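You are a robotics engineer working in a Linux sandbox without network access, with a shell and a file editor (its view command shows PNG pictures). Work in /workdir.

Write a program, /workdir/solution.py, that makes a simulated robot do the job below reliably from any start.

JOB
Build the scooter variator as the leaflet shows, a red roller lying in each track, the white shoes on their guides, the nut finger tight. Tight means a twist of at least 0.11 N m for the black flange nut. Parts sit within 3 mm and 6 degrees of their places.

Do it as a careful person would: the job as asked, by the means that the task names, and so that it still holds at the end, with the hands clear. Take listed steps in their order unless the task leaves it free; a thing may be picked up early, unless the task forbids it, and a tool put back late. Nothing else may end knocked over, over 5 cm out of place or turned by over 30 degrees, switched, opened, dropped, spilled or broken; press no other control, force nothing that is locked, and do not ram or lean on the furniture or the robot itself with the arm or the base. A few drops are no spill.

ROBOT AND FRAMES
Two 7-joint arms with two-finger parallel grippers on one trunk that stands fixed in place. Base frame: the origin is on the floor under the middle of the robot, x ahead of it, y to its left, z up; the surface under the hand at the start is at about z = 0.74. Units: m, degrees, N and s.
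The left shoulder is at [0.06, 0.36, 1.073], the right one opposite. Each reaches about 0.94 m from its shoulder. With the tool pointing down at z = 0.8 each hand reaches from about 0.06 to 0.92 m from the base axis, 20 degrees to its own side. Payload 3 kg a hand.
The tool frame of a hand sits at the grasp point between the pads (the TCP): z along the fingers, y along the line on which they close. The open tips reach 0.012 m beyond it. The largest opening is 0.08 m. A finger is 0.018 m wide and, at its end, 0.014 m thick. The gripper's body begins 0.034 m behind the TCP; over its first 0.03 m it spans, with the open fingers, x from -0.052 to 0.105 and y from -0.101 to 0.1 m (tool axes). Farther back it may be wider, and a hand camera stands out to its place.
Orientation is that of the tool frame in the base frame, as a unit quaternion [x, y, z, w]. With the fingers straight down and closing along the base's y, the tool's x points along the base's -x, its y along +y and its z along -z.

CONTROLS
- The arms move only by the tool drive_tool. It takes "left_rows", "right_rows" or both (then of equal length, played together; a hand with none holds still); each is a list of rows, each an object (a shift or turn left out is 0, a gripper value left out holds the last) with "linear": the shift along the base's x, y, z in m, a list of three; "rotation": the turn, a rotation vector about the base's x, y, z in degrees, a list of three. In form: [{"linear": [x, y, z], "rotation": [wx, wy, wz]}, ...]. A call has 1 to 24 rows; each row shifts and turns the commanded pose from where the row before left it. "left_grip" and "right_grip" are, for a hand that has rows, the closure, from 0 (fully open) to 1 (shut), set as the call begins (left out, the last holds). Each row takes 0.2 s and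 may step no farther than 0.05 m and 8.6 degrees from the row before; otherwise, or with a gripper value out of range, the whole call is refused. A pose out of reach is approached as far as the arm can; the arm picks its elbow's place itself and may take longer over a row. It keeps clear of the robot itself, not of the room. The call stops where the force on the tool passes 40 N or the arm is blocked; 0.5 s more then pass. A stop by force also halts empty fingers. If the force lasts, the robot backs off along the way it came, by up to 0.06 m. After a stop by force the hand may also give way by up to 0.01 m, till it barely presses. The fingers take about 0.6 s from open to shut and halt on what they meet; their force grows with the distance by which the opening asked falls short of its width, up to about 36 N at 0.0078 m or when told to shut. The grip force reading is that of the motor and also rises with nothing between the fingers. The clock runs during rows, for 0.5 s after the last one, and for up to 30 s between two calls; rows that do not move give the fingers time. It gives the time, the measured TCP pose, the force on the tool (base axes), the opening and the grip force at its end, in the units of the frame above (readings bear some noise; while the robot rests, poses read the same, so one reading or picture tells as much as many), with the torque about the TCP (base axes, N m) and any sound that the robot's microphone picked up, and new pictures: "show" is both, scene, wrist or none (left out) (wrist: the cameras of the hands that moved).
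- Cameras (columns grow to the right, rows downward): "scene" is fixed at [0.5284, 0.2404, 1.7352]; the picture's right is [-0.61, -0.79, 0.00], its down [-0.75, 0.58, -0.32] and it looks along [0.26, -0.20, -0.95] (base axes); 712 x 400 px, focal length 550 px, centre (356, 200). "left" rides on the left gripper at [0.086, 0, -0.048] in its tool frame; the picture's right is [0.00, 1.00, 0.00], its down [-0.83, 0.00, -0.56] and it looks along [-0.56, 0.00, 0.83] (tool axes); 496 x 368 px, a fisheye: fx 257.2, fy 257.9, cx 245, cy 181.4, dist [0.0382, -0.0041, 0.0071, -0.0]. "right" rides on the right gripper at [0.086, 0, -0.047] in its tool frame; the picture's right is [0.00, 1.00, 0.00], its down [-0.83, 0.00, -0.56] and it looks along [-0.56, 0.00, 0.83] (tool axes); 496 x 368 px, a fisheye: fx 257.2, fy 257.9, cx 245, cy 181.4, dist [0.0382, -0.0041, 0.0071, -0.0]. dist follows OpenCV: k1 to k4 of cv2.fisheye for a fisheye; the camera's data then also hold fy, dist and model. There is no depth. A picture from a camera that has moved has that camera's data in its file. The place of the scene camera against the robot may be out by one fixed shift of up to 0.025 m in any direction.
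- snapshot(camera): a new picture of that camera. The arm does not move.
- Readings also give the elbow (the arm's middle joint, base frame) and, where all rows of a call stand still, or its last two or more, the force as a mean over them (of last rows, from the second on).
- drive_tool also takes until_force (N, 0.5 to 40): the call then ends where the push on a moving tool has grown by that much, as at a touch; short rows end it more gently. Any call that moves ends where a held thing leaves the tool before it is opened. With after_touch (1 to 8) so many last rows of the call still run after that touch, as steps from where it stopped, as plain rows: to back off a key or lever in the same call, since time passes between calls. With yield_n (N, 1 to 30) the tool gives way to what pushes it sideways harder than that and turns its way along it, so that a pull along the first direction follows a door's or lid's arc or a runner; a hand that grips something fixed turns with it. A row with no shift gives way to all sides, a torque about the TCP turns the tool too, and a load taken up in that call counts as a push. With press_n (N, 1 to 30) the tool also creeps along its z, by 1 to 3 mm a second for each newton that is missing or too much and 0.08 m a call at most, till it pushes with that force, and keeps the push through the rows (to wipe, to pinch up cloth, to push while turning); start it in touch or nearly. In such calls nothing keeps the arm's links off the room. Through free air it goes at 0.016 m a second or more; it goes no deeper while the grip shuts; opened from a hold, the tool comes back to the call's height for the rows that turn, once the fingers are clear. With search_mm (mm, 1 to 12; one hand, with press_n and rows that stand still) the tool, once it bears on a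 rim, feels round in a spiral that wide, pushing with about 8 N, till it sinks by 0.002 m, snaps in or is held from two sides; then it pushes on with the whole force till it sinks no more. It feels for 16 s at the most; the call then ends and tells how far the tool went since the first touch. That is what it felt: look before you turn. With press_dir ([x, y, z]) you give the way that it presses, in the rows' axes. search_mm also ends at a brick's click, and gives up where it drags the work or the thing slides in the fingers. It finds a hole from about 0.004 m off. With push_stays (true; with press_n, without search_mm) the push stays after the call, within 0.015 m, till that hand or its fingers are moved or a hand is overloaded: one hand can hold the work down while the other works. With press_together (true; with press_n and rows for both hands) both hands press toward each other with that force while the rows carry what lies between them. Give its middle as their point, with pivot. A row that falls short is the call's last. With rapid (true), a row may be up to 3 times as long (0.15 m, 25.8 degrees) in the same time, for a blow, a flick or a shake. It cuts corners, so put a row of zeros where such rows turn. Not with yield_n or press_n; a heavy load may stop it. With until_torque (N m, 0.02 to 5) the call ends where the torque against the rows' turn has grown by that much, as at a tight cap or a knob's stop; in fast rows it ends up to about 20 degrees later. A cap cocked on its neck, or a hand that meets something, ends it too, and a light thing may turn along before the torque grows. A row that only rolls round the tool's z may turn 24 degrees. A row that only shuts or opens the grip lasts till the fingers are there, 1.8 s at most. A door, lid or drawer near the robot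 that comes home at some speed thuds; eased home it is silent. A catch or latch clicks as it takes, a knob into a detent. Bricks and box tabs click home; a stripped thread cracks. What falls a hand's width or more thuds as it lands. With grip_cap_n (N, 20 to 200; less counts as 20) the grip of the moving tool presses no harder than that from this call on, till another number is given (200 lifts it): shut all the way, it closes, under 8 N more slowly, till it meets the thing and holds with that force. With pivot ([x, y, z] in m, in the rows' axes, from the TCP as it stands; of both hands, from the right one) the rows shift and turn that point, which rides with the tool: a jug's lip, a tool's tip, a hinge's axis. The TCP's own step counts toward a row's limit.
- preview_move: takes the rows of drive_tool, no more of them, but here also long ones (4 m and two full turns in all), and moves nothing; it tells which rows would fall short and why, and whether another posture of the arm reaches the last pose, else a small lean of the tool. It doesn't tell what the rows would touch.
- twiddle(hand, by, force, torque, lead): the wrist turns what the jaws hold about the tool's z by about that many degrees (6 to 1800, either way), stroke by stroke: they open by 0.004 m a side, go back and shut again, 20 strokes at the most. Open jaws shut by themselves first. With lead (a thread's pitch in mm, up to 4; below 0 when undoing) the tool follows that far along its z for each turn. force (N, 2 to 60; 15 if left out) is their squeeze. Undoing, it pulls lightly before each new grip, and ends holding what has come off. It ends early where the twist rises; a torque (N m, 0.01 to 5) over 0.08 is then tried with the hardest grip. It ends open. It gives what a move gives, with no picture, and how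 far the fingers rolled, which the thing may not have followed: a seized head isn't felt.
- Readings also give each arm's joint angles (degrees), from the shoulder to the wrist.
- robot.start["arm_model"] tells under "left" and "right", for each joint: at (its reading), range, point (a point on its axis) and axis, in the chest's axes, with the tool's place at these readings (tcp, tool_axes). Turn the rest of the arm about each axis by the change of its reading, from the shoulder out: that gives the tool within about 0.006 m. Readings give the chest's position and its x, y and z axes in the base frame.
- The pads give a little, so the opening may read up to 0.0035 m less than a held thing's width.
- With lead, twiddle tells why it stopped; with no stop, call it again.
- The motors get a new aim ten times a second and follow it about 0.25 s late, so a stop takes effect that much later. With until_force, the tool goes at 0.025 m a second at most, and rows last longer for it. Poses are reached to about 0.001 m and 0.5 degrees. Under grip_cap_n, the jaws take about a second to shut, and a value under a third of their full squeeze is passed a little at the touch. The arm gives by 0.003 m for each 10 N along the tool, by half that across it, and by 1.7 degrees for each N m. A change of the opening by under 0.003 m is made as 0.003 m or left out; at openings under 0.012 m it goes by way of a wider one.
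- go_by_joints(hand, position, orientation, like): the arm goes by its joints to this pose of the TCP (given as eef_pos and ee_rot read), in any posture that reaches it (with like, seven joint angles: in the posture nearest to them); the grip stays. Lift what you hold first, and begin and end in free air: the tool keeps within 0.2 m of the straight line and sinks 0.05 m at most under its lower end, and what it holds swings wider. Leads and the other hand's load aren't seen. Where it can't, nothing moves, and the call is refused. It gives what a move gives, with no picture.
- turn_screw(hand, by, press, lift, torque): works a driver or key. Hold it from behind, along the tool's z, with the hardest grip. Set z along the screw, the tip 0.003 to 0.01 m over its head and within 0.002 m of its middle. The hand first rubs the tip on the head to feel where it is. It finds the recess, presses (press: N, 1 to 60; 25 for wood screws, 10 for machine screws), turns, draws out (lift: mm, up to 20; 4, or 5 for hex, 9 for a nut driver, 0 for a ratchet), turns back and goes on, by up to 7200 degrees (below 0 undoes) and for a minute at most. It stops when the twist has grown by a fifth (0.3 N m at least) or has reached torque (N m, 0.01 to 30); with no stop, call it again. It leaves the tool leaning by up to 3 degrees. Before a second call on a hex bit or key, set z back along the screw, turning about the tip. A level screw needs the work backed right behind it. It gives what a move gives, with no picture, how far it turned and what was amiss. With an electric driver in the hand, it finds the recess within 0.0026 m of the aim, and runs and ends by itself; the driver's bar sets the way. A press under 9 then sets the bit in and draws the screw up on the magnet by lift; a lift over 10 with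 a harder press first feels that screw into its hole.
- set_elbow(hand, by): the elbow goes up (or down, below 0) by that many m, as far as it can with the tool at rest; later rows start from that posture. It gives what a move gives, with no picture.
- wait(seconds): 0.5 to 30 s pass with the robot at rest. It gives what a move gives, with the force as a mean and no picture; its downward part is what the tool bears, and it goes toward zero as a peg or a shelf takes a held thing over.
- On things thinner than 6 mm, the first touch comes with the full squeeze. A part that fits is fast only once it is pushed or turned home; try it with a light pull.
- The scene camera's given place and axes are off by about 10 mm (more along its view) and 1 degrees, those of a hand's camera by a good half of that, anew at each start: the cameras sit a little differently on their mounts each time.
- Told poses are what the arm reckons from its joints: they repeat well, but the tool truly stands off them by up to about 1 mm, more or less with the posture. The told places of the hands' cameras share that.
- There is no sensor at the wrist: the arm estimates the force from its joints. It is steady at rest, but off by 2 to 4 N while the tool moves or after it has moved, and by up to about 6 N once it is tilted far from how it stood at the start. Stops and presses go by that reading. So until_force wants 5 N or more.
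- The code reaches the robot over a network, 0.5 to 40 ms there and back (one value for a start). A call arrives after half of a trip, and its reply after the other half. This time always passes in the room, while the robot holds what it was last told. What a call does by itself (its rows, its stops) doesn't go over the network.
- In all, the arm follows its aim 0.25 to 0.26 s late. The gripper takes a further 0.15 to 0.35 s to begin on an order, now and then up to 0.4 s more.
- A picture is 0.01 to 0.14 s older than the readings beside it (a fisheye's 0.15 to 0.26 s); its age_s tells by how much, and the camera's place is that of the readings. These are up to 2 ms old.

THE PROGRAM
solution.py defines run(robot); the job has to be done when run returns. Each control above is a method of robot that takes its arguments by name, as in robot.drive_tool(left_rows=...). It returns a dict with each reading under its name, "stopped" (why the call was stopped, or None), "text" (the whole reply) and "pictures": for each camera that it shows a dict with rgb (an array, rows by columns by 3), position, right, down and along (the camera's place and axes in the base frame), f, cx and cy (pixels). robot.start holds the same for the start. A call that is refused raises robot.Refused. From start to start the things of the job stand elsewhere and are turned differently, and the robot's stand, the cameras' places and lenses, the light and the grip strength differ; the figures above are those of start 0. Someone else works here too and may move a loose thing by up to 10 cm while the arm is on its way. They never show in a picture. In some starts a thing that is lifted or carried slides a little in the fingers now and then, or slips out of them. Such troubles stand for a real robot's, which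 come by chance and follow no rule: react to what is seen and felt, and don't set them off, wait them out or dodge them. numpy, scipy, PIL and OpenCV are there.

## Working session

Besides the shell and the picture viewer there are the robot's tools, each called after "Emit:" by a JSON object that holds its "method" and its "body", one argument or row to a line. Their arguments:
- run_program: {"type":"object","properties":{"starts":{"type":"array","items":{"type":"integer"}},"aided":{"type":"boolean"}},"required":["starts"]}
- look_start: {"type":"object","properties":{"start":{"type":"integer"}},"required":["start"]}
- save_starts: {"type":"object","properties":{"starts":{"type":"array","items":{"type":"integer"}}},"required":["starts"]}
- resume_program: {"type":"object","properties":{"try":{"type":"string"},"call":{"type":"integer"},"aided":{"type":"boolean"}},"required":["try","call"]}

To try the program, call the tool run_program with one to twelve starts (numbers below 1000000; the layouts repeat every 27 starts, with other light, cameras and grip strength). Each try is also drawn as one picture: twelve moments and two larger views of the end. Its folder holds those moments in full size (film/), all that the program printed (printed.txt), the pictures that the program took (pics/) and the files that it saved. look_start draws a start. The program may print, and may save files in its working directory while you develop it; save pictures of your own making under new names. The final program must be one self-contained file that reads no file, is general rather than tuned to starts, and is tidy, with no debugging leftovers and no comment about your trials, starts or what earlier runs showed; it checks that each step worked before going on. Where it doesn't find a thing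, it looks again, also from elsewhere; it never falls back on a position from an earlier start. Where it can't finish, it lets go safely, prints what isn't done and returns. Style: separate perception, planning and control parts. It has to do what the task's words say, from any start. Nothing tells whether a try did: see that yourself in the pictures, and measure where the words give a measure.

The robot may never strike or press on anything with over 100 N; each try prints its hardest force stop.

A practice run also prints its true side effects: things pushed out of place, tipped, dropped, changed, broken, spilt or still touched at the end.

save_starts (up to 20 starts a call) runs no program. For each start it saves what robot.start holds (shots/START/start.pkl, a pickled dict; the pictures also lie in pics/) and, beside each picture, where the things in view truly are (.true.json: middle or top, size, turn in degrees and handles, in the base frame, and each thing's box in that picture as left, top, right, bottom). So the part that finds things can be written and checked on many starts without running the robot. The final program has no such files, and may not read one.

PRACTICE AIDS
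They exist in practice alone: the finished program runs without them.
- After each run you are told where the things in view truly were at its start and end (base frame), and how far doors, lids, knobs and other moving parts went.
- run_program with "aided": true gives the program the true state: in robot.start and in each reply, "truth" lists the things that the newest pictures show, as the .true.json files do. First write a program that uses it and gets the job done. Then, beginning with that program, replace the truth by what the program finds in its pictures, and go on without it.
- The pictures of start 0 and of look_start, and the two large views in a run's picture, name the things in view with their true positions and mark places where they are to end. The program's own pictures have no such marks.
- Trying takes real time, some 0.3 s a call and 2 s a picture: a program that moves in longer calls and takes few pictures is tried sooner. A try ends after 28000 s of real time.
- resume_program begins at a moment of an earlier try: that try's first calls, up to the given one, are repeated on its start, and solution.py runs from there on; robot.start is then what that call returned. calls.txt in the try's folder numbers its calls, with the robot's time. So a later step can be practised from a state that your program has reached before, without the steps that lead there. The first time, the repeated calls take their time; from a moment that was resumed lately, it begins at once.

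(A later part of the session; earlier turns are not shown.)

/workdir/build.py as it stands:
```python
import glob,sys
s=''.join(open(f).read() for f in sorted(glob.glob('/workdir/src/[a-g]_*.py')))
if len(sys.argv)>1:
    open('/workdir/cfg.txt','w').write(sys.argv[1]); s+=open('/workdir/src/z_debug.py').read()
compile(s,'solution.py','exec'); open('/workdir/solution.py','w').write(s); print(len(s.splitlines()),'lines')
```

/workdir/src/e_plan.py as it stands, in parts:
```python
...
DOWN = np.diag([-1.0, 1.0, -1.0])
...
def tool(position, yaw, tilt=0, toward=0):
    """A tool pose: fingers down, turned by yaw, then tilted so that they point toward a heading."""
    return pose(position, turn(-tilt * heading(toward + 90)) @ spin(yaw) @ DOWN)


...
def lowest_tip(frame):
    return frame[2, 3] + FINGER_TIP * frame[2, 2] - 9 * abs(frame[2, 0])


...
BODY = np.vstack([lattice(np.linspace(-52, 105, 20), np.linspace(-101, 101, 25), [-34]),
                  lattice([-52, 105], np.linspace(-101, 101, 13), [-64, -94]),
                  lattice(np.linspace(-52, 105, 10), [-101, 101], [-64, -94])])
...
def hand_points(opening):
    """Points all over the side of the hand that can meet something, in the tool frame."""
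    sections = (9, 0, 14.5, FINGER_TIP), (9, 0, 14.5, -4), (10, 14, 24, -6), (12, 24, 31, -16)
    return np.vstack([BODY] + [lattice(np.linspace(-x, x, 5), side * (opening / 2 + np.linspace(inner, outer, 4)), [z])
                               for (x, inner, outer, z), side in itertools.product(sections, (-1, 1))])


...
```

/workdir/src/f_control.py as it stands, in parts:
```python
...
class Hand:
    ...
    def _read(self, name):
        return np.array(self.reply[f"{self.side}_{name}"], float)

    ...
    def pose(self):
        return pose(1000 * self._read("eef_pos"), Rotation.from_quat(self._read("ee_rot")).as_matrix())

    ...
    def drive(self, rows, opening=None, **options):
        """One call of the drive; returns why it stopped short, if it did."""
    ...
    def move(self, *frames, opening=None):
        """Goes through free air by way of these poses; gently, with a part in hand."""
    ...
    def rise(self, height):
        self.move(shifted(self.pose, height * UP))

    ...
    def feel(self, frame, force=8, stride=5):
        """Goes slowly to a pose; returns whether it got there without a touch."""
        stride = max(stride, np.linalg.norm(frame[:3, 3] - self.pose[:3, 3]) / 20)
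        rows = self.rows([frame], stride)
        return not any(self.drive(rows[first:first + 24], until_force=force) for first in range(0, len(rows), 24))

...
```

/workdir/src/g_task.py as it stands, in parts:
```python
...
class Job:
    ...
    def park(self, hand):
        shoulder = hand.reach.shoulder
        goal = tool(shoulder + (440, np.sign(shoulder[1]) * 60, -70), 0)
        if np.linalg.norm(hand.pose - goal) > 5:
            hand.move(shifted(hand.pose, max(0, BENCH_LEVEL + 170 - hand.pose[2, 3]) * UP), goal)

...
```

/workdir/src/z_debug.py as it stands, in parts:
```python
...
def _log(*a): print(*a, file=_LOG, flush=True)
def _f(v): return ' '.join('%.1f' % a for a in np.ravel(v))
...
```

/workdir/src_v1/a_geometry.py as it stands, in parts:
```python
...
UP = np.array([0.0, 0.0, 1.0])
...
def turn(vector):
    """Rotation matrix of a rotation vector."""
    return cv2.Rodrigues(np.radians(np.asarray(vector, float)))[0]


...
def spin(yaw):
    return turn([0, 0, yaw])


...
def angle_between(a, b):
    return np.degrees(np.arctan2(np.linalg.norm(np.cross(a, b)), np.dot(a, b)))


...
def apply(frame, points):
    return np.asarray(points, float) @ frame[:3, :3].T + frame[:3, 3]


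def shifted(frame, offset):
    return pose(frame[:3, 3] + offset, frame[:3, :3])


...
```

```bash
cd /workdir; cat src/f_control.py src/g_task.py
```

```text
# ======================================================================================
# Control: one hand
# ======================================================================================


class Setback(Exception):
    """A step didn't work this time."""


class Hand:
    """Moves one arm, works its fingers and takes its camera's pictures.

    While it holds a part, grasp is the way it took it and held the part's pose in the tool frame."""

    SPAN = 80.0
    STILL = {"linear": [0, 0, 0]}

    def __init__(self, robot, side):
        self.robot, self.side, self.reply = robot, side, robot.start
        self.reach = Reach(side, 1000 * np.array(robot.start["chest position"]))
        self.told_mount = invert(self.pose) @ Picture(robot.start["pictures"][side]).told
        self.mount = self.wood = None
        self.grasp = self.held = self.held_width = None

    def _read(self, name):
        return np.array(self.reply[f"{self.side}_{name}"], float)

    @property
    def pose(self):
        return pose(1000 * self._read("eef_pos"), Rotation.from_quat(self._read("ee_rot")).as_matrix())

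    @property
    def opening(self):
        return 1000 * float(self._read("gripper_width"))

    @property
    def points(self):
        """Points on the hand and on what it holds, in the tool frame."""
        own = hand_points(round(self.opening))
        return np.vstack([own, apply(self.held, self.grasp.kind.shape.points)]) if self.grasp else own

    def drive(self, rows, opening=None, **options):
        """One call of the drive; returns why it stopped short, if it did."""
        if opening is not None:
            options[f"{self.side}_grip"] = float(np.clip(1 - opening / self.SPAN, 0, 1))
        self.reply = self.robot.drive_tool(**{f"{self.side}_rows": rows}, **options)
        stopped = self.reply["stopped"] or ""
        if self.grasp and (self.opening < self.held_width - 3 or "left the tool" in stopped):
            name, self.grasp = self.grasp.kind.name, None
            raise Setback(f"the {name} slipped out of the fingers")
        return stopped

    def rows(self, frames, stride):
        rows, here = [], self.pose
        for frame in frames:
            if np.linalg.norm(frame - here) > 1e-6:
                for there in self.reach.way(here, frame, stride):
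                    rows.append({"linear": ((there[:3, 3] - here[:3, 3]) / 1000).tolist(),
                                 "rotation": turn_vector(there[:3, :3] @ here[:3, :3].T).tolist()})
                    here = there
        return rows + [self.STILL]

    def move(self, *frames, opening=None):
        """Goes through free air by way of these poses; gently, with a part in hand."""
        rows = self.rows(frames, 20 if self.grasp else 40)
        for first in range(0, len(rows), 24):
            if self.drive(rows[first:first + 24], opening):
                raise Setback(f"the {self.side} hand was stopped on its way")
        if np.linalg.norm(self.pose[:3, 3] - frames[-1][:3, 3]) > 8:
            raise Setback(f"the {self.side} hand fell short of its aim")

    def rise(self, height):
        self.move(shifted(self.pose, height * UP))

    def hold_at(self, frame, within=0.6):
        """Goes to a pose nearby and trims what the arm is off by."""
        for _ in range(2):
            if np.linalg.norm(self.pose[:3, 3] - frame[:3, 3]) < within and np.linalg.norm(
                    turn_vector(self.pose[:3, :3] @ frame[:3, :3].T)) < 0.6:
                break
            self.move(frame)

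    def feel(self, frame, force=8, stride=5):
        """Goes slowly to a pose; returns whether it got there without a touch."""
        stride = max(stride, np.linalg.norm(frame[:3, 3] - self.pose[:3, 3]) / 20)
        rows = self.rows([frame], stride)
        return not any(self.drive(rows[first:first + 24], until_force=force) for first in range(0, len(rows), 24))

    def search(self, width, force=10):
        """Presses the held part down, feeling round for the way in."""
        self.drive([self.STILL] * 2, press_n=force, search_mm=width, press_dir=[0, 0, -1])

    def set_opening(self, opening):
        self.grasp = None
        self.drive([self.STILL] * 3, opening)

    def grip(self, grasp, held):
        """Shuts the fingers on a part; the opening tells whether they have it."""
        self.drive([self.STILL] * 4, 0)
        if not grasp.width - 2.5 < self.opening < grasp.width + 0.7:
            raise Setback(f"the fingers missed the {grasp.kind.name}")
        self.grasp, self.held, self.held_width = grasp, held, self.opening

    def look(self):
        self.drive([self.STILL], show="wrist")
        data = self.reply["pictures"][self.side]
        return Shot(data, Picture(data).told @ invert(self.told_mount), self.opening, self.mount, self.wood)

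    def twiddle(self, by, torque, lead):
        """Turns what is between the fingers and lets it go; returns whether it came to turn that hard."""
        self.grasp = None
        self.reply = self.robot.twiddle(hand=self.side, by=by, force=20, torque=torque, lead=lead)
        return any(word in (self.reply["stopped"] or "") for word in ("torque asked", "too hard"))

# ======================================================================================
# The job
# ======================================================================================

BENCH_LEVEL = 740.0
THREAD_PITCH, NUT_TORQUE = 1.25, 0.3
STEPS = ([Seat(SLEEVE)], [Seat(ROLLER, yaw) for yaw in TRACKS], [Seat(PLATE)],
         [Seat(SHOE, yaw) for yaw in GUIDES], [Seat(NUT)])


class Job:
    """Builds the variator step by step, checking each step before the next."""

    ATTEMPTS = 12

    def __init__(self, robot):
        self.robot = robot
        self.fitter, self.helper = Hand(robot, "left"), Hand(robot, "right")
        self.busy = self.fitter
        self.bench = self.planner = None

    # ---- getting about ----

    def park(self, hand):
        shoulder = hand.reach.shoulder
        goal = tool(shoulder + (440, np.sign(shoulder[1]) * 60, -70), 0)
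        if np.linalg.norm(hand.pose - goal) > 5:
            hand.move(shifted(hand.pose, max(0, BENCH_LEVEL + 170 - hand.pose[2, 3]) * UP), goal)

    def make_way_for(self, hand):
        self.park(self.helper if hand is self.fitter else self.fitter)
        self.busy = hand

    def travel(self, hand, goal, opening=None):
        self.make_way_for(hand)
        hand.move(*Room(self.bench).route(hand.reach, hand.pose, goal, hand.points), opening=opening)

    # ---- looking ----

    def look(self, hand):
        shot = hand.look()
        shot.blockers.append((self.bench.shape, self.bench.fixture))
        shot.blockers += [(seat.kind.shape, self.bench.fixture @ seat.pose) for seat in self.bench.seated]
        if hand.grasp:
            shot.blockers.append((hand.grasp.kind.shape, shot.hand @ hand.held))
        return shot

    def look_down_on(self, target, distance):
        """A shot from above, by whichever hand gets there more easily."""
        views = [(*self.planner.viewpoint(hand.reach, hand.pose, hand.mount, target, distance), hand)
                 for hand in (self.fitter, self.helper)]
        _, frame, hand = min(views, key=lambda view: view[0])
        if frame is None:
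            return None
        self.travel(hand, frame, Hand.SPAN)
        return self.look(hand)

    def fixture_in(self, shot):
        """The fixture's pose as this shot shows it, which takes in the arm's own error there."""
        fixture = self.bench.fixture
        return refine([shot], self.bench.shape, fixture, fixture @ pose((0, 0, 50)), [1, 1, 0.7, 0.15, 0.15, 0.3])

    def trued(self, shot):
        """The shot with its pose corrected, so that it shows the fixture where that is known to be."""
        shot.hand = self.bench.fixture @ invert(self.fixture_in(shot)) @ shot.hand
        return shot

    def top_view(self):
        return self.trued(self.look_down_on(apply(self.bench.fixture, RIM_TOP * UP), 160))

    def rough_fixture(self):
        for name in ("left", "right", "scene"):
            picture = Picture(self.robot.start["pictures"][name])
            found = find_base(picture, picture.told, np.array([650, 0, BENCH_LEVEL]), 450)
            if found is not None:
                return found
        raise Setback("the fixture is not to be seen")

    def calibrate(self, hand, fixture, views):
        self.make_way_for(hand)
        shots = []
        for offset, yaw, tilt, toward, opening in views:
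            hand.move(tool(fixture[:3, 3] + offset, yaw, tilt, toward), opening=opening)
            shots.append(hand.look())
        hand.mount, base, pulley, score = calibrate(shots, fixture)
        if score < 0.5:
            raise Setback("the pulley can't be made out")
        hand.wood = wood_chroma(shots, base)
        return base, pulley

    def learn_scene(self):
        rough = self.rough_fixture()
        rough, _ = self.calibrate(self.helper, rough, [
            ((-35, -20, 140), 10, 13, 30, 80), ((-35, -20, 140), 100, 15, 30, 20),
            ((-25, -10, 130), 160, 17, 30, 48), ((-15, -5, 120), 210, 30, 30, 80)])
        base, pulley = self.calibrate(self.fitter, rough, [
            ((-10, 2, 120), 80, 0, 0, 80), ((-10, 2, 120), -10, 0, 0, 48), ((-10, 2, 120), -100, 0, 0, 80),
            ((-10, 2, 120), -190, 0, 0, 20), ((-20, 8, 120), -200, 30, -20, 80)])
        self.bench = Bench(pose(pulley[:3, 3], spin(bearing(pulley[:3, 0]))), base)
        self.planner = Planner(self.bench, self.fitter.reach, self.helper.reach)
        self.survey()

    def survey(self):
        centre = self.bench.fixture[:3, 3]
        for hand, offset, tilt, toward in ((self.fitter, (-45, 260, 170), 30, 0), (self.fitter, (-165, 140, 170), 20, 0),
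                                           (self.helper, (-65, -140, 150), 30, 20), (self.helper, (-35, -310, 150), 30, 0),
                                           (self.helper, (-125, -260, 210), 25, 0)):
            self.make_way_for(hand)
            high = shifted(hand.pose, max(0, centre[2] + 150 - hand.pose[2, 3]) * UP)
            hand.move(high, tool(centre + offset, 180 + toward, tilt, toward), opening=Hand.SPAN)
            self.bench.observe(self.look(hand))

    def look_for(self, kind):
        """Goes over the bench, nearest places first, until a part of this kind is known."""
        centre = self.bench.fixture[:3, 3]
        places = [centre + (x, y, 0) for x in (-140, 90) for y in (-440, -280, -120, 0, 120, 280)]
        for distance in (260, 190):
            for place in sorted(places, key=lambda place: gap(place, self.busy.pose[:3, 3])):
                if self.bench.of_kind(kind):
                    return
                shot = self.look_down_on(place, distance)
                if shot is not None:
                    self.bench.observe(shot)
        if not self.bench.of_kind(kind):
            raise Setback(f"no {kind.name} is to be seen")

    # ---- taking up and setting down ----

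    def locate(self, hand, part, grasp):
        """Comes up to a part and measures it from two distances."""
        self.travel(hand, backed(grasp.pose, 105), grasp.opening)
        far = self.look(hand)
        hand.move(backed(grasp.pose, 42))
        near = self.look(hand)
        alike = [kind for kind in KINDS if kind.tint == part.kind.tint]
        seen = identify([far, near], near.pixels(anchor(part)), alike, self.bench.level)
        self.bench.parts.remove(part)
        if seen is not None:
            self.bench.add(seen)
        self.bench.observe(near)
        if seen not in self.bench.parts or (seen.kind, seen.rest) != (part.kind, part.rest) or gap(seen.middle, part.middle) > 12:
            raise Setback(f"the {part.kind.name} is not as it was")
        return seen

    def pick(self, hand, part, grasp):
        part = self.locate(hand, part, grasp)
        grasp.aim_at(part)
        if self.planner.pick_cost(hand.reach, Room(self.bench, part), grasp) == NEVER:
            raise Setback(f"the {part.kind.name} has to be taken another way")
        hand.move(backed(grasp.pose, 24))
        if not hand.feel(grasp.pose):
            raise Setback(f"the fingers met something at the {part.kind.name}")
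        hand.hold_at(grasp.pose, 1.0)
        held = grasp.held.copy()
        held[[0, 2], 3] = (invert(hand.pose) @ grasp.pose @ held)[[0, 2], 3]
        hand.grip(grasp, held)
        self.bench.take(part)
        hand.rise(18)

    def put_down(self, hand, goal):
        kind, frame = hand.grasp.kind, goal @ invert(hand.grasp.held)
        self.travel(hand, shifted(frame, 16 * UP))
        hand.feel(shifted(frame, -4 * UP), 6, 2.5)
        hand.set_opening(hand.opening + 12)
        self.bench.add(Part(kind, goal))
        hand.move(backed(hand.pose, 30))

    def fetch(self, seat):
        """Gets a part for this seat into the fitting hand, by way of a nearer place if need be."""
        for _ in range(4):
            self.look_for(seat.kind)
            options = [(*self.planner.fitting(part, seat), part) for part in self.bench.of_kind(seat.kind)]
            _, grasp, part = min(options, key=lambda option: (option[2].score < SURE_MATCH, option[0], -option[2].score))
            if grasp is not None:
                return self.pick(self.fitter, part, grasp)
            plan = self.planner.ferrying(part, seat)
            if plan is None:
                self.bench.parts.remove(part)
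                raise Setback(f"the {seat.kind.name} is out of reach")
            reach, grasp, goal = plan
            hand = self.fitter if reach is self.fitter.reach else self.helper
            self.pick(hand, part, grasp)
            self.put_down(hand, goal)
        raise Setback(f"the {seat.kind.name} didn't come within reach")

    # ---- fitting ----

    def sight(self):
        """Measures how the part sits in the fingers now; returns the fixture's pose as seen with it."""
        hand = self.fitter
        shot = self.look(hand)
        held, score = in_hand(shot, hand.grasp.kind, hand.held)
        if score > FAIR_MATCH:
            hand.held = held
        elif score > 0:
            raise Setback(f"the {hand.grasp.kind.name} has shifted in the fingers")
        return self.fixture_in(shot)

    def approach(self, seat):
        """Brings the held part over its seat; returns the seat's turn that it is aimed at, and the fixture."""
        hand, fixture = self.fitter, self.bench.fixture
        for looked in (False, True, True, True):
            _, equal = self.planner.seating(Room(self.bench), seat, hand.held)
            if equal is None:
                break
            frame = seat.tool_pose(fixture, equal, hand.held, seat.entry + 20)
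            if looked and np.linalg.norm(turn_vector(frame @ invert(hand.pose))) < 16:
                return equal, fixture
            self.travel(hand, frame)
            fixture = self.sight()
        raise Setback(f"the {seat.kind.name} sits badly in the fingers")

    def press_down(self, frame, slack):
        """Lowers the held part to a tool pose, feeling for the way where it catches; returns whether it got there."""
        hand = self.fitter
        for searching in (False, True, False, True, False):
            if searching:
                hand.search(2)
                frame = pose((*hand.pose[:2, 3], frame[2, 3]), frame[:3, :3])
            else:
                hand.feel(frame, 7)
            if hand.pose[2, 3] < frame[2, 3] + slack:
                return True
        return False

    def lower(self, seat, equal, fixture):
        """Lowers the held part into its seat, with a look before each narrow; returns whether it got there."""
        hand = self.fitter
        for height in seat.narrows:
            if not self.press_down(seat.tool_pose(fixture, equal, hand.held, height + 6), 2):
                return False
            fixture = self.sight()
            hand.hold_at(seat.tool_pose(fixture, equal, hand.held, height + 3))
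        return self.press_down(seat.tool_pose(fixture, equal, hand.held, seat.depth), seat.slack)

    def screw_down(self):
        """Runs the nut down its thread until it has twice come to turn hard."""
        tight = 0
        for _ in range(7):
            tight = tight + 1 if self.fitter.twiddle(1800, NUT_TORQUE, THREAD_PITCH) else 0
            if tight == 2:
                return
        raise Setback("the nut doesn't come tight")

    def check(self, seat, shots):
        """The part on a seat as the shots show it, and whether it sits right."""
        frame = self.bench.fixture @ seat.pose
        part = on_seat(shots, seat.kind, frame)
        return part, part.score > FAIR_MATCH and seat.holds(invert(self.bench.fixture) @ part.pose)

    def insert(self, seat):
        hand = self.fitter
        for _ in range(3):
            equal, fixture = self.approach(seat)
            if self.lower(seat, equal, fixture):
                break
            hand.feel(shifted(hand.pose, (seat.entry + 20) * UP), 20)
        else:
            raise Setback(f"the {seat.kind.name} doesn't go in")
        width = hand.held_width
        if seat.kind is NUT:
            self.screw_down()
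        hand.set_opening(width + 6)
        hand.rise(45)
        hand.set_opening(50)
        self.bench.seated.append(seat)
        shots = [self.trued(self.look(hand))]
        part, good = self.check(seat, shots)
        if not good or part.score < SURE_MATCH:
            part, good = self.check(seat, shots + [self.top_view()])
        if not good:
            self.bench.seated.remove(seat)
            raise Setback(f"the {seat.kind.name} doesn't sit right")

    # ---- the whole ----

    def let_go(self, seat):
        """Sets down what the busy hand holds, and draws it back."""
        hand = self.busy
        if hand.grasp:
            hand.rise(max(0, self.bench.level + 110 - hand.pose[2, 3]))
            part = Part(hand.grasp.kind, hand.pose @ hand.held)
            plan = self.planner.landing(Room(self.bench), part, seat, [(0, hand.reach, hand.grasp)])
            if plan is None:
                raise Setback(f"there is no room to set the {part.kind.name} down")
            return self.put_down(hand, plan[2])
        hand.set_opening(max(hand.opening + 6, 24))
        hand.move(backed(hand.pose, 30))

    def recover(self, seat):
        place = self.busy.pose[:3, 3] * (1, 1, 0) + self.bench.level * UP
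        self.let_go(seat)
        shot = self.look_down_on(place, 230)
        if shot is not None:
            self.bench.observe(shot)

    def fit(self, seat):
        for attempt in range(self.ATTEMPTS):
            try:
                if attempt:
                    self.recover(seat)
                self.fetch(seat)
                return self.insert(seat)
            except Setback as setback:
                print(f"Setback: {setback}.")
        raise Setback(f"the {seat.kind.name} could not be fitted")

    def run(self):
        if self.bench is None:
            self.learn_scene()
        for seats in STEPS:
            for seat in seats:
                if seat not in self.bench.seated:
                    self.fit(seat)
            shot = self.top_view()
            for seat in seats:
                self.check(seat, [shot])
        self.park(self.fitter)
        self.park(self.helper)


def run(robot):
    Job(robot).run()
```

```bash
cd /workdir; cat src/z_debug.py; cat dev.py; cat lg.py; cat show.py
```

```text
# ---------------- practice wrapper (not part of the final program) ----------------
import pickle as _pk, os as _os, time as _time, traceback as _tb, sys as _sys
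np.set_printoptions(precision=2, suppress=True, linewidth=200)
_LOG = open('log.txt', 'w'); _N = [0, 0]
def _log(*a): print(*a, file=_LOG, flush=True)
def _f(v): return ' '.join('%.1f' % a for a in np.ravel(v))
def _rel(a, b):
    return _f(a[:3, 3] - b[:3, 3]) + ' / ' + _f(turn_vector(a[:3, :3] @ b[:3, :3].T))
class _Robot:
    def __init__(s, robot): s._r = robot; s.start = robot.start; s.Refused = robot.Refused
    def __getattr__(s, name):
        def call(**k):
            r = getattr(s._r, name)(**k); _N[0] += 1
            side = k.get('hand') or ('left' if 'left_rows' in k else 'right')
            opts = {a: b for a, b in k.items() if not a.endswith('rows') and a not in ('hand', 'press_dir')}
            if side + '_eef_pos' in r:
                _log('  #%d' % _N[0], side[0], name if name != 'drive_tool' else len(k[side + '_rows']), *['%s=%s' % (a[-9:], round(b, 2) if isinstance(b, float) else b) for a, b in opts.items()],
                     '|', _f(np.array(r[side + '_eef_pos']) * 1e3), 'F', _f(r[side + '_force']), 'w%.1f' % (r[side + '_gripper_width'] * 1e3), (r['stopped'] or '')[:90],
                     *[l for l in r['text'].split('\n') if l.split(':')[0] not in r and 'joints allow' not in l and l[:90] != (r['stopped'] or '')[:90] and not l.startswith('picture')][:3])
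            s.last = r
            return r
        return call
def _wrap(owner, name, before=None, after=None):
    old = getattr(owner, name) if not isinstance(owner, dict) else owner[name]
    def new(*a, **k):
        if before: before(*a, **k)
        r = old(*a, **k)
        if after: after(r, *a, **k)
        return r
    if isinstance(owner, dict): owner[name] = new
    else: setattr(owner, name, new)
_KN = {k.name: k for k in KINDS}
def _parts(job): return [(p.kind.name, p.pose, p.rest, p.score) for p in job.bench.parts]
_TN = {'pulley sleeve': SLEEVE, 'ramp plate': PLATE, 'red roller weight': ROLLER, 'white guide shoe': SHOE, 'black flange nut': NUT}
def _truth(hand, kind, near):
    ts = [t for t in (hand.reply.get('truth') or []) if _TN.get(t['name']) is kind]
    if not ts: return ''
    t = min(ts, key=lambda t: np.linalg.norm(np.array(t['centre']) * 1e3 - near))
    return 'true ' + _f(np.array(t['centre']) * 1e3 - near) + ' yaw %d' % t['yaw']
def _seats(job): return [(s.kind.name, s.yaw) for s in job.bench.seated] if job.bench else []
def _save_shot(shot, hand):
    _N[1] = _N[0]; job = _JOB[0]
    _pk.dump(dict(pic=hand.reply['pictures'][hand.side], hand=shot.hand, opening=shot.opening, mount=hand.mount, wood=hand.wood, truth=hand.reply.get('truth'),
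                  kind=hand.grasp and hand.grasp.kind.name, held=hand.held, fixture=job.bench and job.bench.fixture, base=job.bench and job.bench.base, parts=job.bench and _parts(job),
                  seated=_seats(job)), open('s%03d.pkl' % _N[0], 'wb'))
def _checkpoint(job, seat, tag='fit'):
    _log('===', tag, seat.kind.name, seat.yaw, 'call', _N[0], 'clock', job.robot.__dict__.get('last', {}).get('clock'))
    _pk.dump(dict(hands=[(h.told_mount, h.mount, h.wood) for h in (job.fitter, job.helper)], fixture=job.bench.fixture, base=job.bench.base, seen=job.bench.seen, wood=job.bench.wood,
                  parts=_parts(job), seated=_seats(job), n=_N[0], busy=job.busy.side, tag=tag), open('cp%03d.pkl' % _N[0], 'wb'))
def _known(job): _log('known:', *['%s%s(%s)%.2f' % (p.kind.name[:3], p.rest or '', ','.join('%.0f' % v for v in p.middle), p.score) for p in job.bench.parts])
_wrap(Hand, 'look', after=_save_shot)
_wrap(Job, 'fit', before=_checkpoint)
_wrap(Job, 'recover', before=lambda job, seat: _checkpoint(job, seat, 'recover'), after=lambda r, job, *a: _known(job))
_wrap(Job, 'survey', after=lambda r, job: _known(job))
_wrap(Job, 'pick', before=lambda job, hand, part, g: _log('pick', hand.side, part.kind.name, part.rest, _f(part.middle), 'yaw %.0f tilt %d cant %d skew %d off %d stretch %.0f' % (g.yaw, g.tilt, g.cant, g.skew, g.offset, hand.reach.stretch(g.pose))))
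_wrap(Job, 'fixture_in', after=lambda r, job, shot: _log(' fixture', _rel(r @ pose((0, 0, 50)), job.bench.fixture @ pose((0, 0, 50))), '%.2f' % (shot.match(job.bench.shape, r)[0] or 0)))
_wrap(Job, 'check', after=lambda r, job, seat, shots: _log(' check', seat.kind.name, seat.yaw, len(shots), r[1], '%.2f' % r[0].score, _rel(r[0].pose, job.bench.fixture @ seat.pose), _truth(job.busy, seat.kind, r[0].middle)))
_wrap(globals(), 'in_hand', after=lambda r, shot, kind, e: _log(' in hand', _rel(r[0] @ pose(kind.middle), e @ pose(kind.middle)), '%.2f' % r[1], _truth(_JOB[0].busy, kind, apply(shot.hand @ r[0], kind.middle))))
_wrap(globals(), 'identify', after=lambda p, shots, *a: len(shots) > 1 and _log(' seen', *((p.kind.name, p.rest, _f(p.middle), '%.2f' % p.score, _truth(_JOB[0].busy, p.kind, p.middle)) if p else ('nothing',))))
_print = print
def print(*a, **k):
    if not k: _log('!!!', *a); a = ('#%d' % _N[0],) + a
    _print(*a, **k)
_JOB = [None]
def run(robot):
    robot = _Robot(robot); cfg = eval(open('/workdir/cfg.txt').read())
    cp = None
    if robot.start.get('clock', 0) > 0.5:
        cp = _pk.load(open('/workdir/' + cfg['cp'], 'rb')); _N[0] = cp['n']
        robot.start = dict(robot.start); robot.start['pictures'] = {s: robot._r.snapshot(camera=s)['pictures'][s] for s in ('left', 'right')}; _N[0] += 2
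    job = _JOB[0] = Job(robot)
    if cp:
        for h, v in zip((job.fitter, job.helper), cp['hands']): h.told_mount, h.mount, h.wood = v
        job.bench = Bench(cp['fixture'], cp['base']); job.bench.seen, job.bench.wood = cp['seen'], cp['wood']
        job.bench.parts = [Part(_KN[n], *r) for n, *r in cp['parts']]
        job.planner = Planner(job.bench, job.fitter.reach, job.helper.reach)
        job.bench.seated = [s for seats in STEPS for s in seats if (s.kind.name, s.yaw) in cp['seated']]
        job.busy = job.fitter if cp['busy'] == 'left' else job.helper
    if 'attempts' in cfg: Job.ATTEMPTS = cfg['attempts']
    if 'hook' in cfg: exec(open('/workdir/' + cfg['hook']).read(), globals()); hook(job)
    t0 = _time.time()
    try:
        if cp and cp['tag'] == 'recover': job.recover([s for seats in STEPS for s in seats if s not in job.bench.seated][0])
        job.run()
    except Exception: _log(_tb.format_exc()); _print(_tb.format_exc()[-200:])
    _log('end; real time %.0f' % (_time.time() - t0))
import glob,pickle,json,time
exec(''.join(open(f).read() for f in sorted(glob.glob('/workdir/src/[a-g]_*.py'))))
np.set_printoptions(precision=2,suppress=True,linewidth=170)
def load(f,mount=None):
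    d=pickle.load(open(f,'rb')); s=Shot(d['pic'],pose(d['p']*1000,d['R']),d['w']*1000,mount); s.truth=d.get('truth'); s.name=f; return s
def overlay(shot,items,size=400,pad=10,g=0.7):
    tr=[shot.trace(sh,invert(shot.camera)@fr)[1] for sh,fr in items]; uv=np.vstack(tr)
    if not len(uv): return np.zeros((size,size,3),np.uint8)
    c=(uv.min(0)+uv.max(0))/2; half=(uv.max(0)-uv.min(0)).max()/2+pad; k=size/2/half
    M=np.array([[-k,0,size/2+k*c[0]],[0,-k,size/2+k*c[1]]])
    im=cv2.warpAffine(np.ascontiguousarray(shot.rgb[:,:,::-1]),M,(size,size),flags=cv2.INTER_CUBIC); im=(255*(im/255.)**g).astype(np.uint8)
    for t,col in zip(tr,itertools.cycle([(0,255,0),(255,0,255),(0,255,255),(255,255,0)])):
        for p in t: cv2.circle(im,tuple(int(round(a)) for a in M@[*p,1]),1,col,-1)
    return im
def sheet(ims,cols,f='/workdir/tmp/a.png'):
    ims=list(ims)
    while len(ims)%cols: ims.append(ims[0]*0)
    cv2.imwrite(f,np.vstack([np.hstack(ims[i:i+cols]) for i in range(0,len(ims),cols)]))
KN={k.name:k for k in KINDS}; FIX=fixture_shape(0)
def shot(run,n):
    f=glob.glob(f'/workdir/runs/{run:03d}_*/s{n:03d}.pkl')[0] if isinstance(run,int) else f'/workdir/runs/{run}/s{n:03d}.pkl'
    d=pickle.load(open(f,'rb')); s=Shot(d['pic'],d['hand'],d['opening'],d['mount'],d['wood']); s.d=d; s.fixture=d['fixture']; s.kind=KN.get(d['kind']); s.held=d['held']
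    s.seated=[Seat(KN[a],y) for a,y in d['seated']]
    if s.fixture is not None: s.blockers+=[(FIX,s.fixture)]+[(t.kind.shape,s.fixture@t.pose) for t in s.seated]
    if s.kind: s.blockers.append((s.kind.shape,s.hand@s.held))
    return s
def rel(a,b): return ' '.join('%.2f'%v for v in a[:3,3]-b[:3,3])+' / '+' '.join('%.2f'%v for v in turn_vector(a[:3,:3]@b[:3,:3].T))
def bench_of(f):
    cp=pickle.load(open('/workdir/runs/'+f,'rb')); b=Bench(cp['fixture'],cp.get('base',cp['fixture'])); b.seen,b.wood=cp['seen'],cp['wood']
    b.parts=[Part(KN[n],*r) for n,*r in cp['parts']]
    ch=np.array([0,0,1073.]); return b,Planner(b,Reach('left',ch),Reach('right',ch))
def hmap(b,without=None,f='/workdir/tmp/a.png'):
    h=b.heights(without); im=np.zeros(h.shape+(3,),np.uint8); im[b.seen]=(60,60,60); im[b.wood]=(60,110,150)
    im[h>0]=np.c_[np.clip(100+2*h[h>0],0,255),np.clip(h[h>0],0,255),0*h[h>0]]
    cv2.imwrite(f,cv2.resize(im[::-1,::-1],None,fx=3,fy=3,interpolation=cv2.INTER_NEAREST))
import sys,glob,re
f=glob.glob(f'/workdir/runs/{sys.argv[1]}*/log.txt')[0] if '_' not in sys.argv[1] else f'/workdir/runs/{sys.argv[1]}/log.txt'
a,b=(int(sys.argv[2]),int(sys.argv[3])) if len(sys.argv)>3 else (None,None)
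n=0
for l in open(f):
    m=re.match(r'  #(\d+)',l)
    if m: n=int(m.group(1))
    if a is None:
        if not m or 'stopped' in l or 'twiddle' in l: print((l.rstrip() if m else '%d '%n+l.rstrip())[:200])
    elif a<=n<=b: print(l.rstrip()[:900])
import sys
from dev import *
run=sys.argv[1]; scale=float(sys.argv[2]); cols=int(sys.argv[3]); ims=[]
for n in sys.argv[4:]:
    im=shot(run,int(n)).rgb[::-1,::-1,::-1]
    if scale>1: im=im[20:260,110:390]
    im=cv2.resize(np.ascontiguousarray(im),None,fx=scale,fy=scale,interpolation=cv2.INTER_CUBIC if scale>1 else cv2.INTER_AREA)
    cv2.putText(im,n,(5,im.shape[0]-8),0,0.6,(0,255,255),2); ims.append(im)
sheet(ims,cols)
```

View /workdir/start0/pics/000_scene.png

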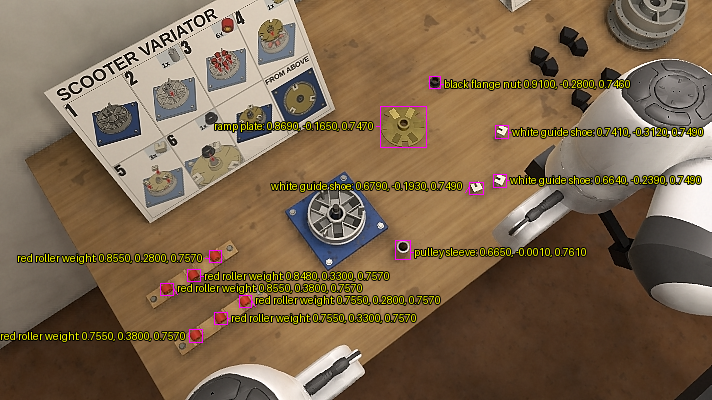

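```bash
cd /workdir; python lg.py 016_start2 | head -60; cat t11.py; cat t14.py; ls runs/016_start2
```

```text
34 known: rol(856,329,757)0.72 rol(857,286,757)0.65 rol(754,381,749)0.74 rol(754,329,749)0.76 rol(854,379,757)0.66 rol(754,278,749)0.77 ram(828,-125,743)0.83 sho(744,-122,750)0.61 sle(682,-127,761)0.6
34 === fit sleeve 0 call 34 clock 74.4
34 pick left sleeve 0 682.3 -127.2 761.0 yaw 270 tilt -6 cant 0 skew 0 off 0 stretch 695
40  seen sleeve 0 683.1 -128.6 761.0 0.69 true -0.1 0.6 0.0 yaw -104
  #45 l 16 | 743.2 -17.9 864.7 F -0.1 1.4 -0.2 w0.0 stopped in row 9 (left hand): the held thing left the tool; the commanded pose is now the
45 !!! Setback: the sleeve slipped out of the fingers.
45 === recover sleeve 0 call 45 clock 97.8
49 known: rol(856,329,757)0.72 rol(857,286,757)0.65 rol(754,381,749)0.74 rol(754,329,749)0.76 rol(854,379,757)0.66 rol(754,278,749)0.77 ram(828,-125,743)0.83 sho(744,-122,750)0.61 sho(768,-292,750)0.5
49 pick right sleeve 0 713.2 -259.2 761.0 yaw 0 tilt 0 cant 0 skew 0 off 0 stretch 579
54  seen nothing
54 !!! Setback: the sleeve is not as it was.
54 === recover sleeve 0 call 54 clock 119.5
58 known: rol(856,329,757)0.72 rol(857,286,757)0.65 rol(754,381,749)0.74 rol(754,329,749)0.76 rol(854,379,757)0.66 rol(754,278,749)0.77 ram(828,-125,743)0.83 sho(744,-122,750)0.61 sho(768,-292,750)0.5
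58 pick right sleeve 0 712.5 -260.0 761.0 yaw 0 tilt 0 cant 0 skew 0 off 0 stretch 578
62  seen nothing
62 !!! Setback: the sleeve is not as it was.
62 === recover sleeve 0 call 62 clock 133.0
66 known: rol(856,329,757)0.72 rol(857,286,757)0.65 rol(754,381,749)0.74 rol(754,329,749)0.76 rol(854,379,757)0.66 rol(754,278,749)0.77 ram(828,-125,743)0.83 sho(744,-122,750)0.61 sho(768,-292,750)0.5
66 pick right sleeve 0 711.6 -259.6 761.0 yaw 0 tilt 0 cant 0 skew 0 off 0 stretch 578
70  seen nothing
70 !!! Setback: the sleeve is not as it was.
70 Traceback (most recent call last):
70   File "solution.py", line 1737, in run
70     job.run()
70     ~~~~~~~^^
70   File "solution.py", line 1642, in run
70     self.fit(seat)
70     ~~~~~~~~^^^^^^
70   File "solution.py", line 1680, in new
70     r = old(*a, **k)
70   File "solution.py", line 1634, in fit
70     raise Setback(f"the {seat.kind.name} could not be fitted")
70 <run_path>.Setback: the sleeve could not be fitted
70 
70 end; real time 73
from dev import *
NAME={'pulley sleeve':SLEEVE,'ramp plate':PLATE,'red roller weight':ROLLER,'white guide shoe':SHOE,'black flange nut':NUT}
L,R=Reach('left',np.array([0,0,1073.])),Reach('right',np.array([0,0,1073.]))
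def world(st):
    B=Bench(pose((785,60,740)),pose((785,60,740))); B.wood=(B.cells[...,0]>570)&(B.cells[...,0]<(925 if st==4 else 980))&(B.cells[...,1]<470); B.wood|=(B.cells[...,0]>570)&(B.cells[...,0]<1000)&(B.cells[...,1]<-40); B.seen[:]=True
    T={}
    for f in glob.glob(f'shots/{st}/**/*.true.json',recursive=True):
        j=json.load(open(f)); j=j if isinstance(j,list) else j.get('things',j)
        for t in j:
            if t['name'] in NAME: T[tuple(t['centre'])]=t
    for c,t in T.items():
        k=NAME[t['name']]; yaw=t['yaw']+{PLATE:90,NUT:30}.get(k,0)
        B.parts.append(Part(k,pose((c[0]*1e3,c[1]*1e3,748 if k is ROLLER else 740),spin(yaw))@k.rests[0][0]))
    return B
if __name__=='__main__':
  for st in range(14):
    B=world(st); P=Planner(B,L,R); out=[]; t0=time.time()
    for seat in [Seat(SLEEVE)]+[Seat(ROLLER,y) for y in TRACKS]+[Seat(PLATE)]+[Seat(SHOE,y) for y in GUIDES]+[Seat(NUT)]:
        ps=B.of_kind(seat.kind)
        if not ps: out.append('missing'); continue
        (c,g),p=min(((P.fitting(p,seat),p) for p in ps),key=lambda a:a[0][0])
        if g: out.append('%s:%.1f'%(seat.kind.name[:2],c))
        else:
            f=P.ferrying(p,seat)
            out.append('%s>%s'%(seat.kind.name[:2],'NONE(%d,%d)'%tuple(p.middle[:2]) if not f else '%s%d/%d(%d,%d)'%(f[0].side[0],f[1].tilt,f[0].stretch(f[1].pose),*f[2][:2,3])))
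        B.parts.remove(p); B.seated.append(seat)
    print(st,'%.0fs'%(time.time()-t0),' '.join(out))
from dev import *
NAME={'pulley sleeve':SLEEVE,'ramp plate':PLATE,'red roller weight':ROLLER,'white guide shoe':SHOE,'black flange nut':NUT}
s=shot('016_start2',49)
t=[t for t in s.d['truth'] if 'sleeve' in t['name']][0]; print(t)
best=max((settle([s],Part(SLEEVE,f,1)) for sc,f in scan(s,SLEEVE.shape,guesses(s,SLEEVE,1,s.pixels(np.array([701,-25,752.])),740),15,SLEEVE.middle)[:3]),key=lambda p:p.score)
print(best.middle,best.yaw,best.score,colour_fits(s,SLEEVE,best.pose))
m=tints(s); im=np.stack([m['grey'],m['gold'],covered(s)],-1).astype(np.uint8)*200
a=overlay(s,[(SLEEVE.shape,best.pose)],368,25)
cv2.imwrite('tmp/a.png',np.hstack([a,im[::-1,::-1]]))
# colour statistics
cals=pickle.load(open('tmp/cals.pkl','rb')); shots=[]
for st in (1,2,4,6,10,12):
    fx=cals[st,'L'][1]
    wood={side:wood_chroma([load(f'runs/006_start{st}/{side}{k}.pkl',cals[st,side][0]) for k in range(ns)],fx) for side,ns in (('L',5),('R',4))}
    for n in ('SL1','SR0','SR1','SR2'):
        s=load(f'runs/006_start{st}/{n}.pkl',cals[st,n[1]][0]); s.wood=wood[n[1]]; s.blockers+=[(FIX,fx)]; shots.append((s,s.truth,fx[2,3]))
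st={}
for s,T,lv in shots:
    for t in T:
        k=NAME.get(t['name'])
        if k in (NUT,SHOE,SLEEVE):
            c=np.array(t['centre'])*1e3
            if not s.sees(c[None])[0] or 257/np.linalg.norm(c-s.camera[:3,3])<0.65: continue
            p=settle([s],Part(k,pose((c[0],c[1],lv),spin(t['yaw']+30*(k is NUT)))))
            masks,whole=tints(s),silhouette(s,p.points); inner=whole&~covered(s); around=silhouette(s,p.points,12)&masks['wood']&~inner
            if inner.sum()<20 or not around.any(): continue
            light=s.image/np.median(s.image[around],0)
            st.setdefault(k.name,[]).append([p.score,np.mean(masks['grey'][inner]),*np.percentile(light[inner][:,0],[15,40,75]),*np.percentile(light[inner][:,2],[50,70,95])])
for k,v in st.items(): print(k,len(v)); print(np.percentile(v,[0,10,50,90,100],axis=0))
calls.txt
cp034.pkl
cp045.pkl
cp054.pkl
cp062.pkl
film
film.png
log.txt
pics
printed.txt
s003.pkl
s005.pkl
s007.pkl
s009.pkl
s013.pkl
s015.pkl
s017.pkl
s019.pkl
s021.pkl
s023.pkl
s025.pkl
s030.pkl
s032.pkl
s034.pkl
s038.pkl
s040.pkl
s049.pkl
s052.pkl
s054.pkl
s058.pkl
s060.pkl
s062.pkl
s066.pkl
s068.pkl
s070.pkl
solution.py
```

```bash
cd /workdir; cat > hook3.py <<'EOF'
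def hook(job):
    h = job.fitter
    job.park(job.helper)
    for yaw, tilts in ((80, (0, 40, 50, 60, 70, 80)), (-100, (0, 20, 30, 40, 50, 60, 75))):
        h.move(tool((625, 150, 900), yaw), opening=24)
        for t in tilts:
            f = tool((625, 150, 740), yaw, t, -100)
            low = min(apply(f, hand_points(24))[:, 2]) - 740
            h.move(shifted(f, (30 - low) * UP))
            goal = shifted(f, (740 - lowest_tip(f) - 5) * UP)
            ok = h.feel(goal, 6, 3)
            _log('RES', yaw, t, 'tcp h %.1f' % (h.pose[2, 3] - 740), 'tip %.1f' % (lowest_tip(h.pose) - 740), 'box %.1f' % (min(apply(h.pose, BODY)[:, 2]) - 740), ok, _f(h._read('force')), _f(h._read('moment') * 100), 'ang %.1f' % angle_between(h.pose[:3, 2], -UP))
            if t in (60, 40): h.drive([h.STILL], show='scene')
            h.rise(50)
    raise SystemExit
EOF
sed -i "s/    if 'hook' in cfg: exec(open('\/workdir\/' + cfg\['hook'\]).read(), globals()); hook(job)/    if 'hook' in cfg:\n        exec(open('\/workdir\/' + cfg['hook']).read(), globals())\n        try: hook(job)\n        except SystemExit: return/" src/z_debug.py; python build.py "{'hook':'hook3.py'}"
```

```text
1742 lines
```

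Emit:
{"method": "run_program", "body": {
  "starts": [0],
  "aided": true
}}

```text
start 0: the program ran to its end; ended at 88 s after 47 calls; force stops 0; side effects: none; picture: runs/017_start0/film.png
truly, at the start (base frame, m): pulley sleeve middle [0.665, -0.001, 0.761], turned -65.0 degrees; ramp plate middle [0.869, -0.165, 0.747], turned -63.0 degrees; red roller weight middle [0.755, 0.38, 0.757], turned -90.0 degrees; red roller weight middle [0.755, 0.33, 0.757], turned -90.0 degrees; red roller weight middle [0.755, 0.28, 0.757], turned -90.0 degrees; red roller weight middle [0.855, 0.38, 0.757], turned -90.0 degrees; red roller weight middle [0.848, 0.33, 0.757], turned -90.0 degrees; red roller weight middle [0.855, 0.28, 0.757], turned -90.0 degrees; white guide shoe middle [0.679, -0.193, 0.749], turned -14.0 degrees; white guide shoe middle [0.664, -0.239, 0.749], turned 26.0 degrees; white guide shoe middle [0.741, -0.312, 0.749], turned 25.0 degrees; black flange nut middle [0.91, -0.28, 0.746], turned -77.0 degrees
truly, at the end (base frame, m): pulley sleeve middle [0.665, -0.001, 0.761], turned -65.0 degrees; ramp plate middle [0.869, -0.165, 0.747], turned -63.0 degrees; red roller weight middle [0.755, 0.38, 0.757], turned -90.0 degrees; red roller weight middle [0.755, 0.33, 0.757], turned -90.0 degrees; red roller weight middle [0.755, 0.28, 0.757], turned -90.0 degrees; red roller weight middle [0.855, 0.38, 0.757], turned -90.0 degrees; red roller weight middle [0.848, 0.33, 0.757], turned -90.0 degrees; red roller weight middle [0.855, 0.28, 0.757], turned -90.0 degrees; white guide shoe middle [0.679, -0.193, 0.749], turned -14.0 degrees; white guide shoe middle [0.664, -0.239, 0.749], turned 26.0 degrees; white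 guide shoe middle [0.741, -0.312, 0.749], turned 25.0 degrees; black flange nut middle [0.91, -0.28, 0.746], turned -77.0 degrees; black damper rubber middle [0.685, -0.492, 0.754], turned -90.0 degrees; black damper rubber middle [0.685, -0.577, 0.754], turned -90.0 degrees; black damper rubber middle [0.81, -0.492, 0.754], turned -90.0 degrees; black damper rubber middle [0.81, -0.577, 0.754], turned -90.0 degrees
```

```bash
cd /workdir; grep -E "RES|Trace|Error" runs/017_start0/log.txt; ls runs/017_start0/pics
```

```text
RES 80 0 tcp h 12.3 tip 0.3 box 46.0 False -0.8 -0.9 -0.3 10.0 -2.0 -3.0 ang 0.2
RES 80 40 tcp h 15.2 tip 0.2 box 7.8 False -0.9 -2.0 -0.3 -13.0 -5.0 -16.0 ang 39.9
RES 80 50 tcp h 15.0 tip 0.4 box -2.9 False -0.6 -1.2 -0.2 -34.0 -14.0 3.0 ang 49.9
RES 80 60 tcp h 23.0 tip 9.2 box -5.2 False 0.2 -2.5 0.6 -21.0 -27.0 -15.0 ang 60.1
RES 80 70 tcp h 33.4 tip 20.8 box -3.9 False -0.8 -2.4 0.6 -31.0 -14.0 -4.0 ang 69.8
RES 80 80 tcp h 43.4 tip 32.4 box -1.8 False 0.3 -2.6 1.0 -25.0 -11.0 -13.0 ang 79.7
RES -100 0 tcp h 12.5 tip 0.5 box 46.0 False -1.1 0.8 -0.3 -19.0 -10.0 -6.0 ang 0.3
RES -100 20 tcp h 14.6 tip 0.2 box 10.1 False -0.8 -0.6 0.8 -12.0 -9.0 -8.0 ang 20.2
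RES -100 30 tcp h 15.2 tip 0.3 box -8.5 False -1.2 -0.7 0.9 -2.0 -19.0 0.0 ang 30.2
RES -100 40 tcp h 23.0 tip 8.0 box -17.8 False -1.0 -1.6 -0.5 -20.0 -16.0 -15.0 ang 39.5
RES -100 50 tcp h 41.4 tip 26.8 box -17.3 False -0.6 -2.4 0.1 -4.0 -7.0 -8.0 ang 49.8
RES -100 60 tcp h 59.6 tip 45.8 box -14.3 False 0.5 -1.5 -0.5 -22.0 -10.0 -20.0 ang 59.7
RES -100 75 tcp h 87.6 tip 75.8 box -5.3 False 0.0 -2.0 -0.9 -49.0 -24.0 -22.0 ang 75.1
000_left.json
000_left.png
000_right.json
000_right.png
000_scene.json
000_scene.png
011_scene.json
011_scene.png
020_scene.json
020_scene.png
048_scene.json
048_scene.png
057_scene.json
057_scene.png
```

View /workdir/runs/017_start0/film.png

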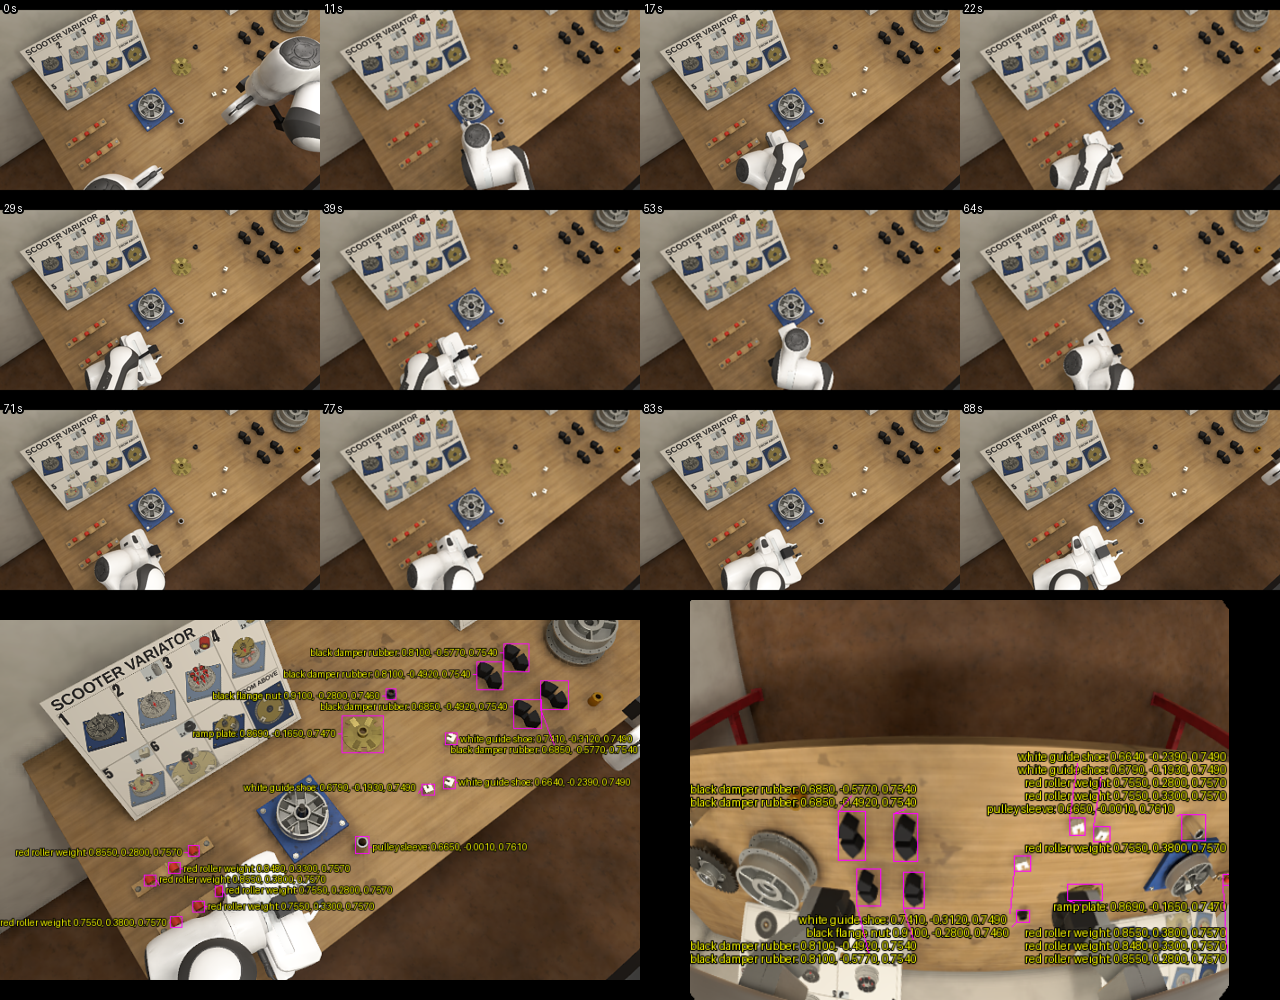

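```bash
cd /workdir; cat > hook3.py <<'EOF'
def hook(job):
    L, R = job.fitter, job.helper
    # left hand points to the right; right camera looks at it
    R.move(tool((560, -200, 1000), 0), pose((560, -200, 980), turn((80, 0, 0)) @ spin(90) @ DOWN))
    k = 0
    for lean, yaw in ((0, 0), (0, -90), (0, -180), (60, -90), (60, 90)):
        L.move(tool((560, 20, 960), yaw, lean, -90), opening=24)
        R.drive([R.STILL], show='both')
        _pk.dump((R.reply['pictures'], L.pose), open('h%d.pkl' % k, 'wb')); k += 1
    raise SystemExit
EOF
python build.py "{'hook':'hook3.py'}"
```

```text
1742 lines
```

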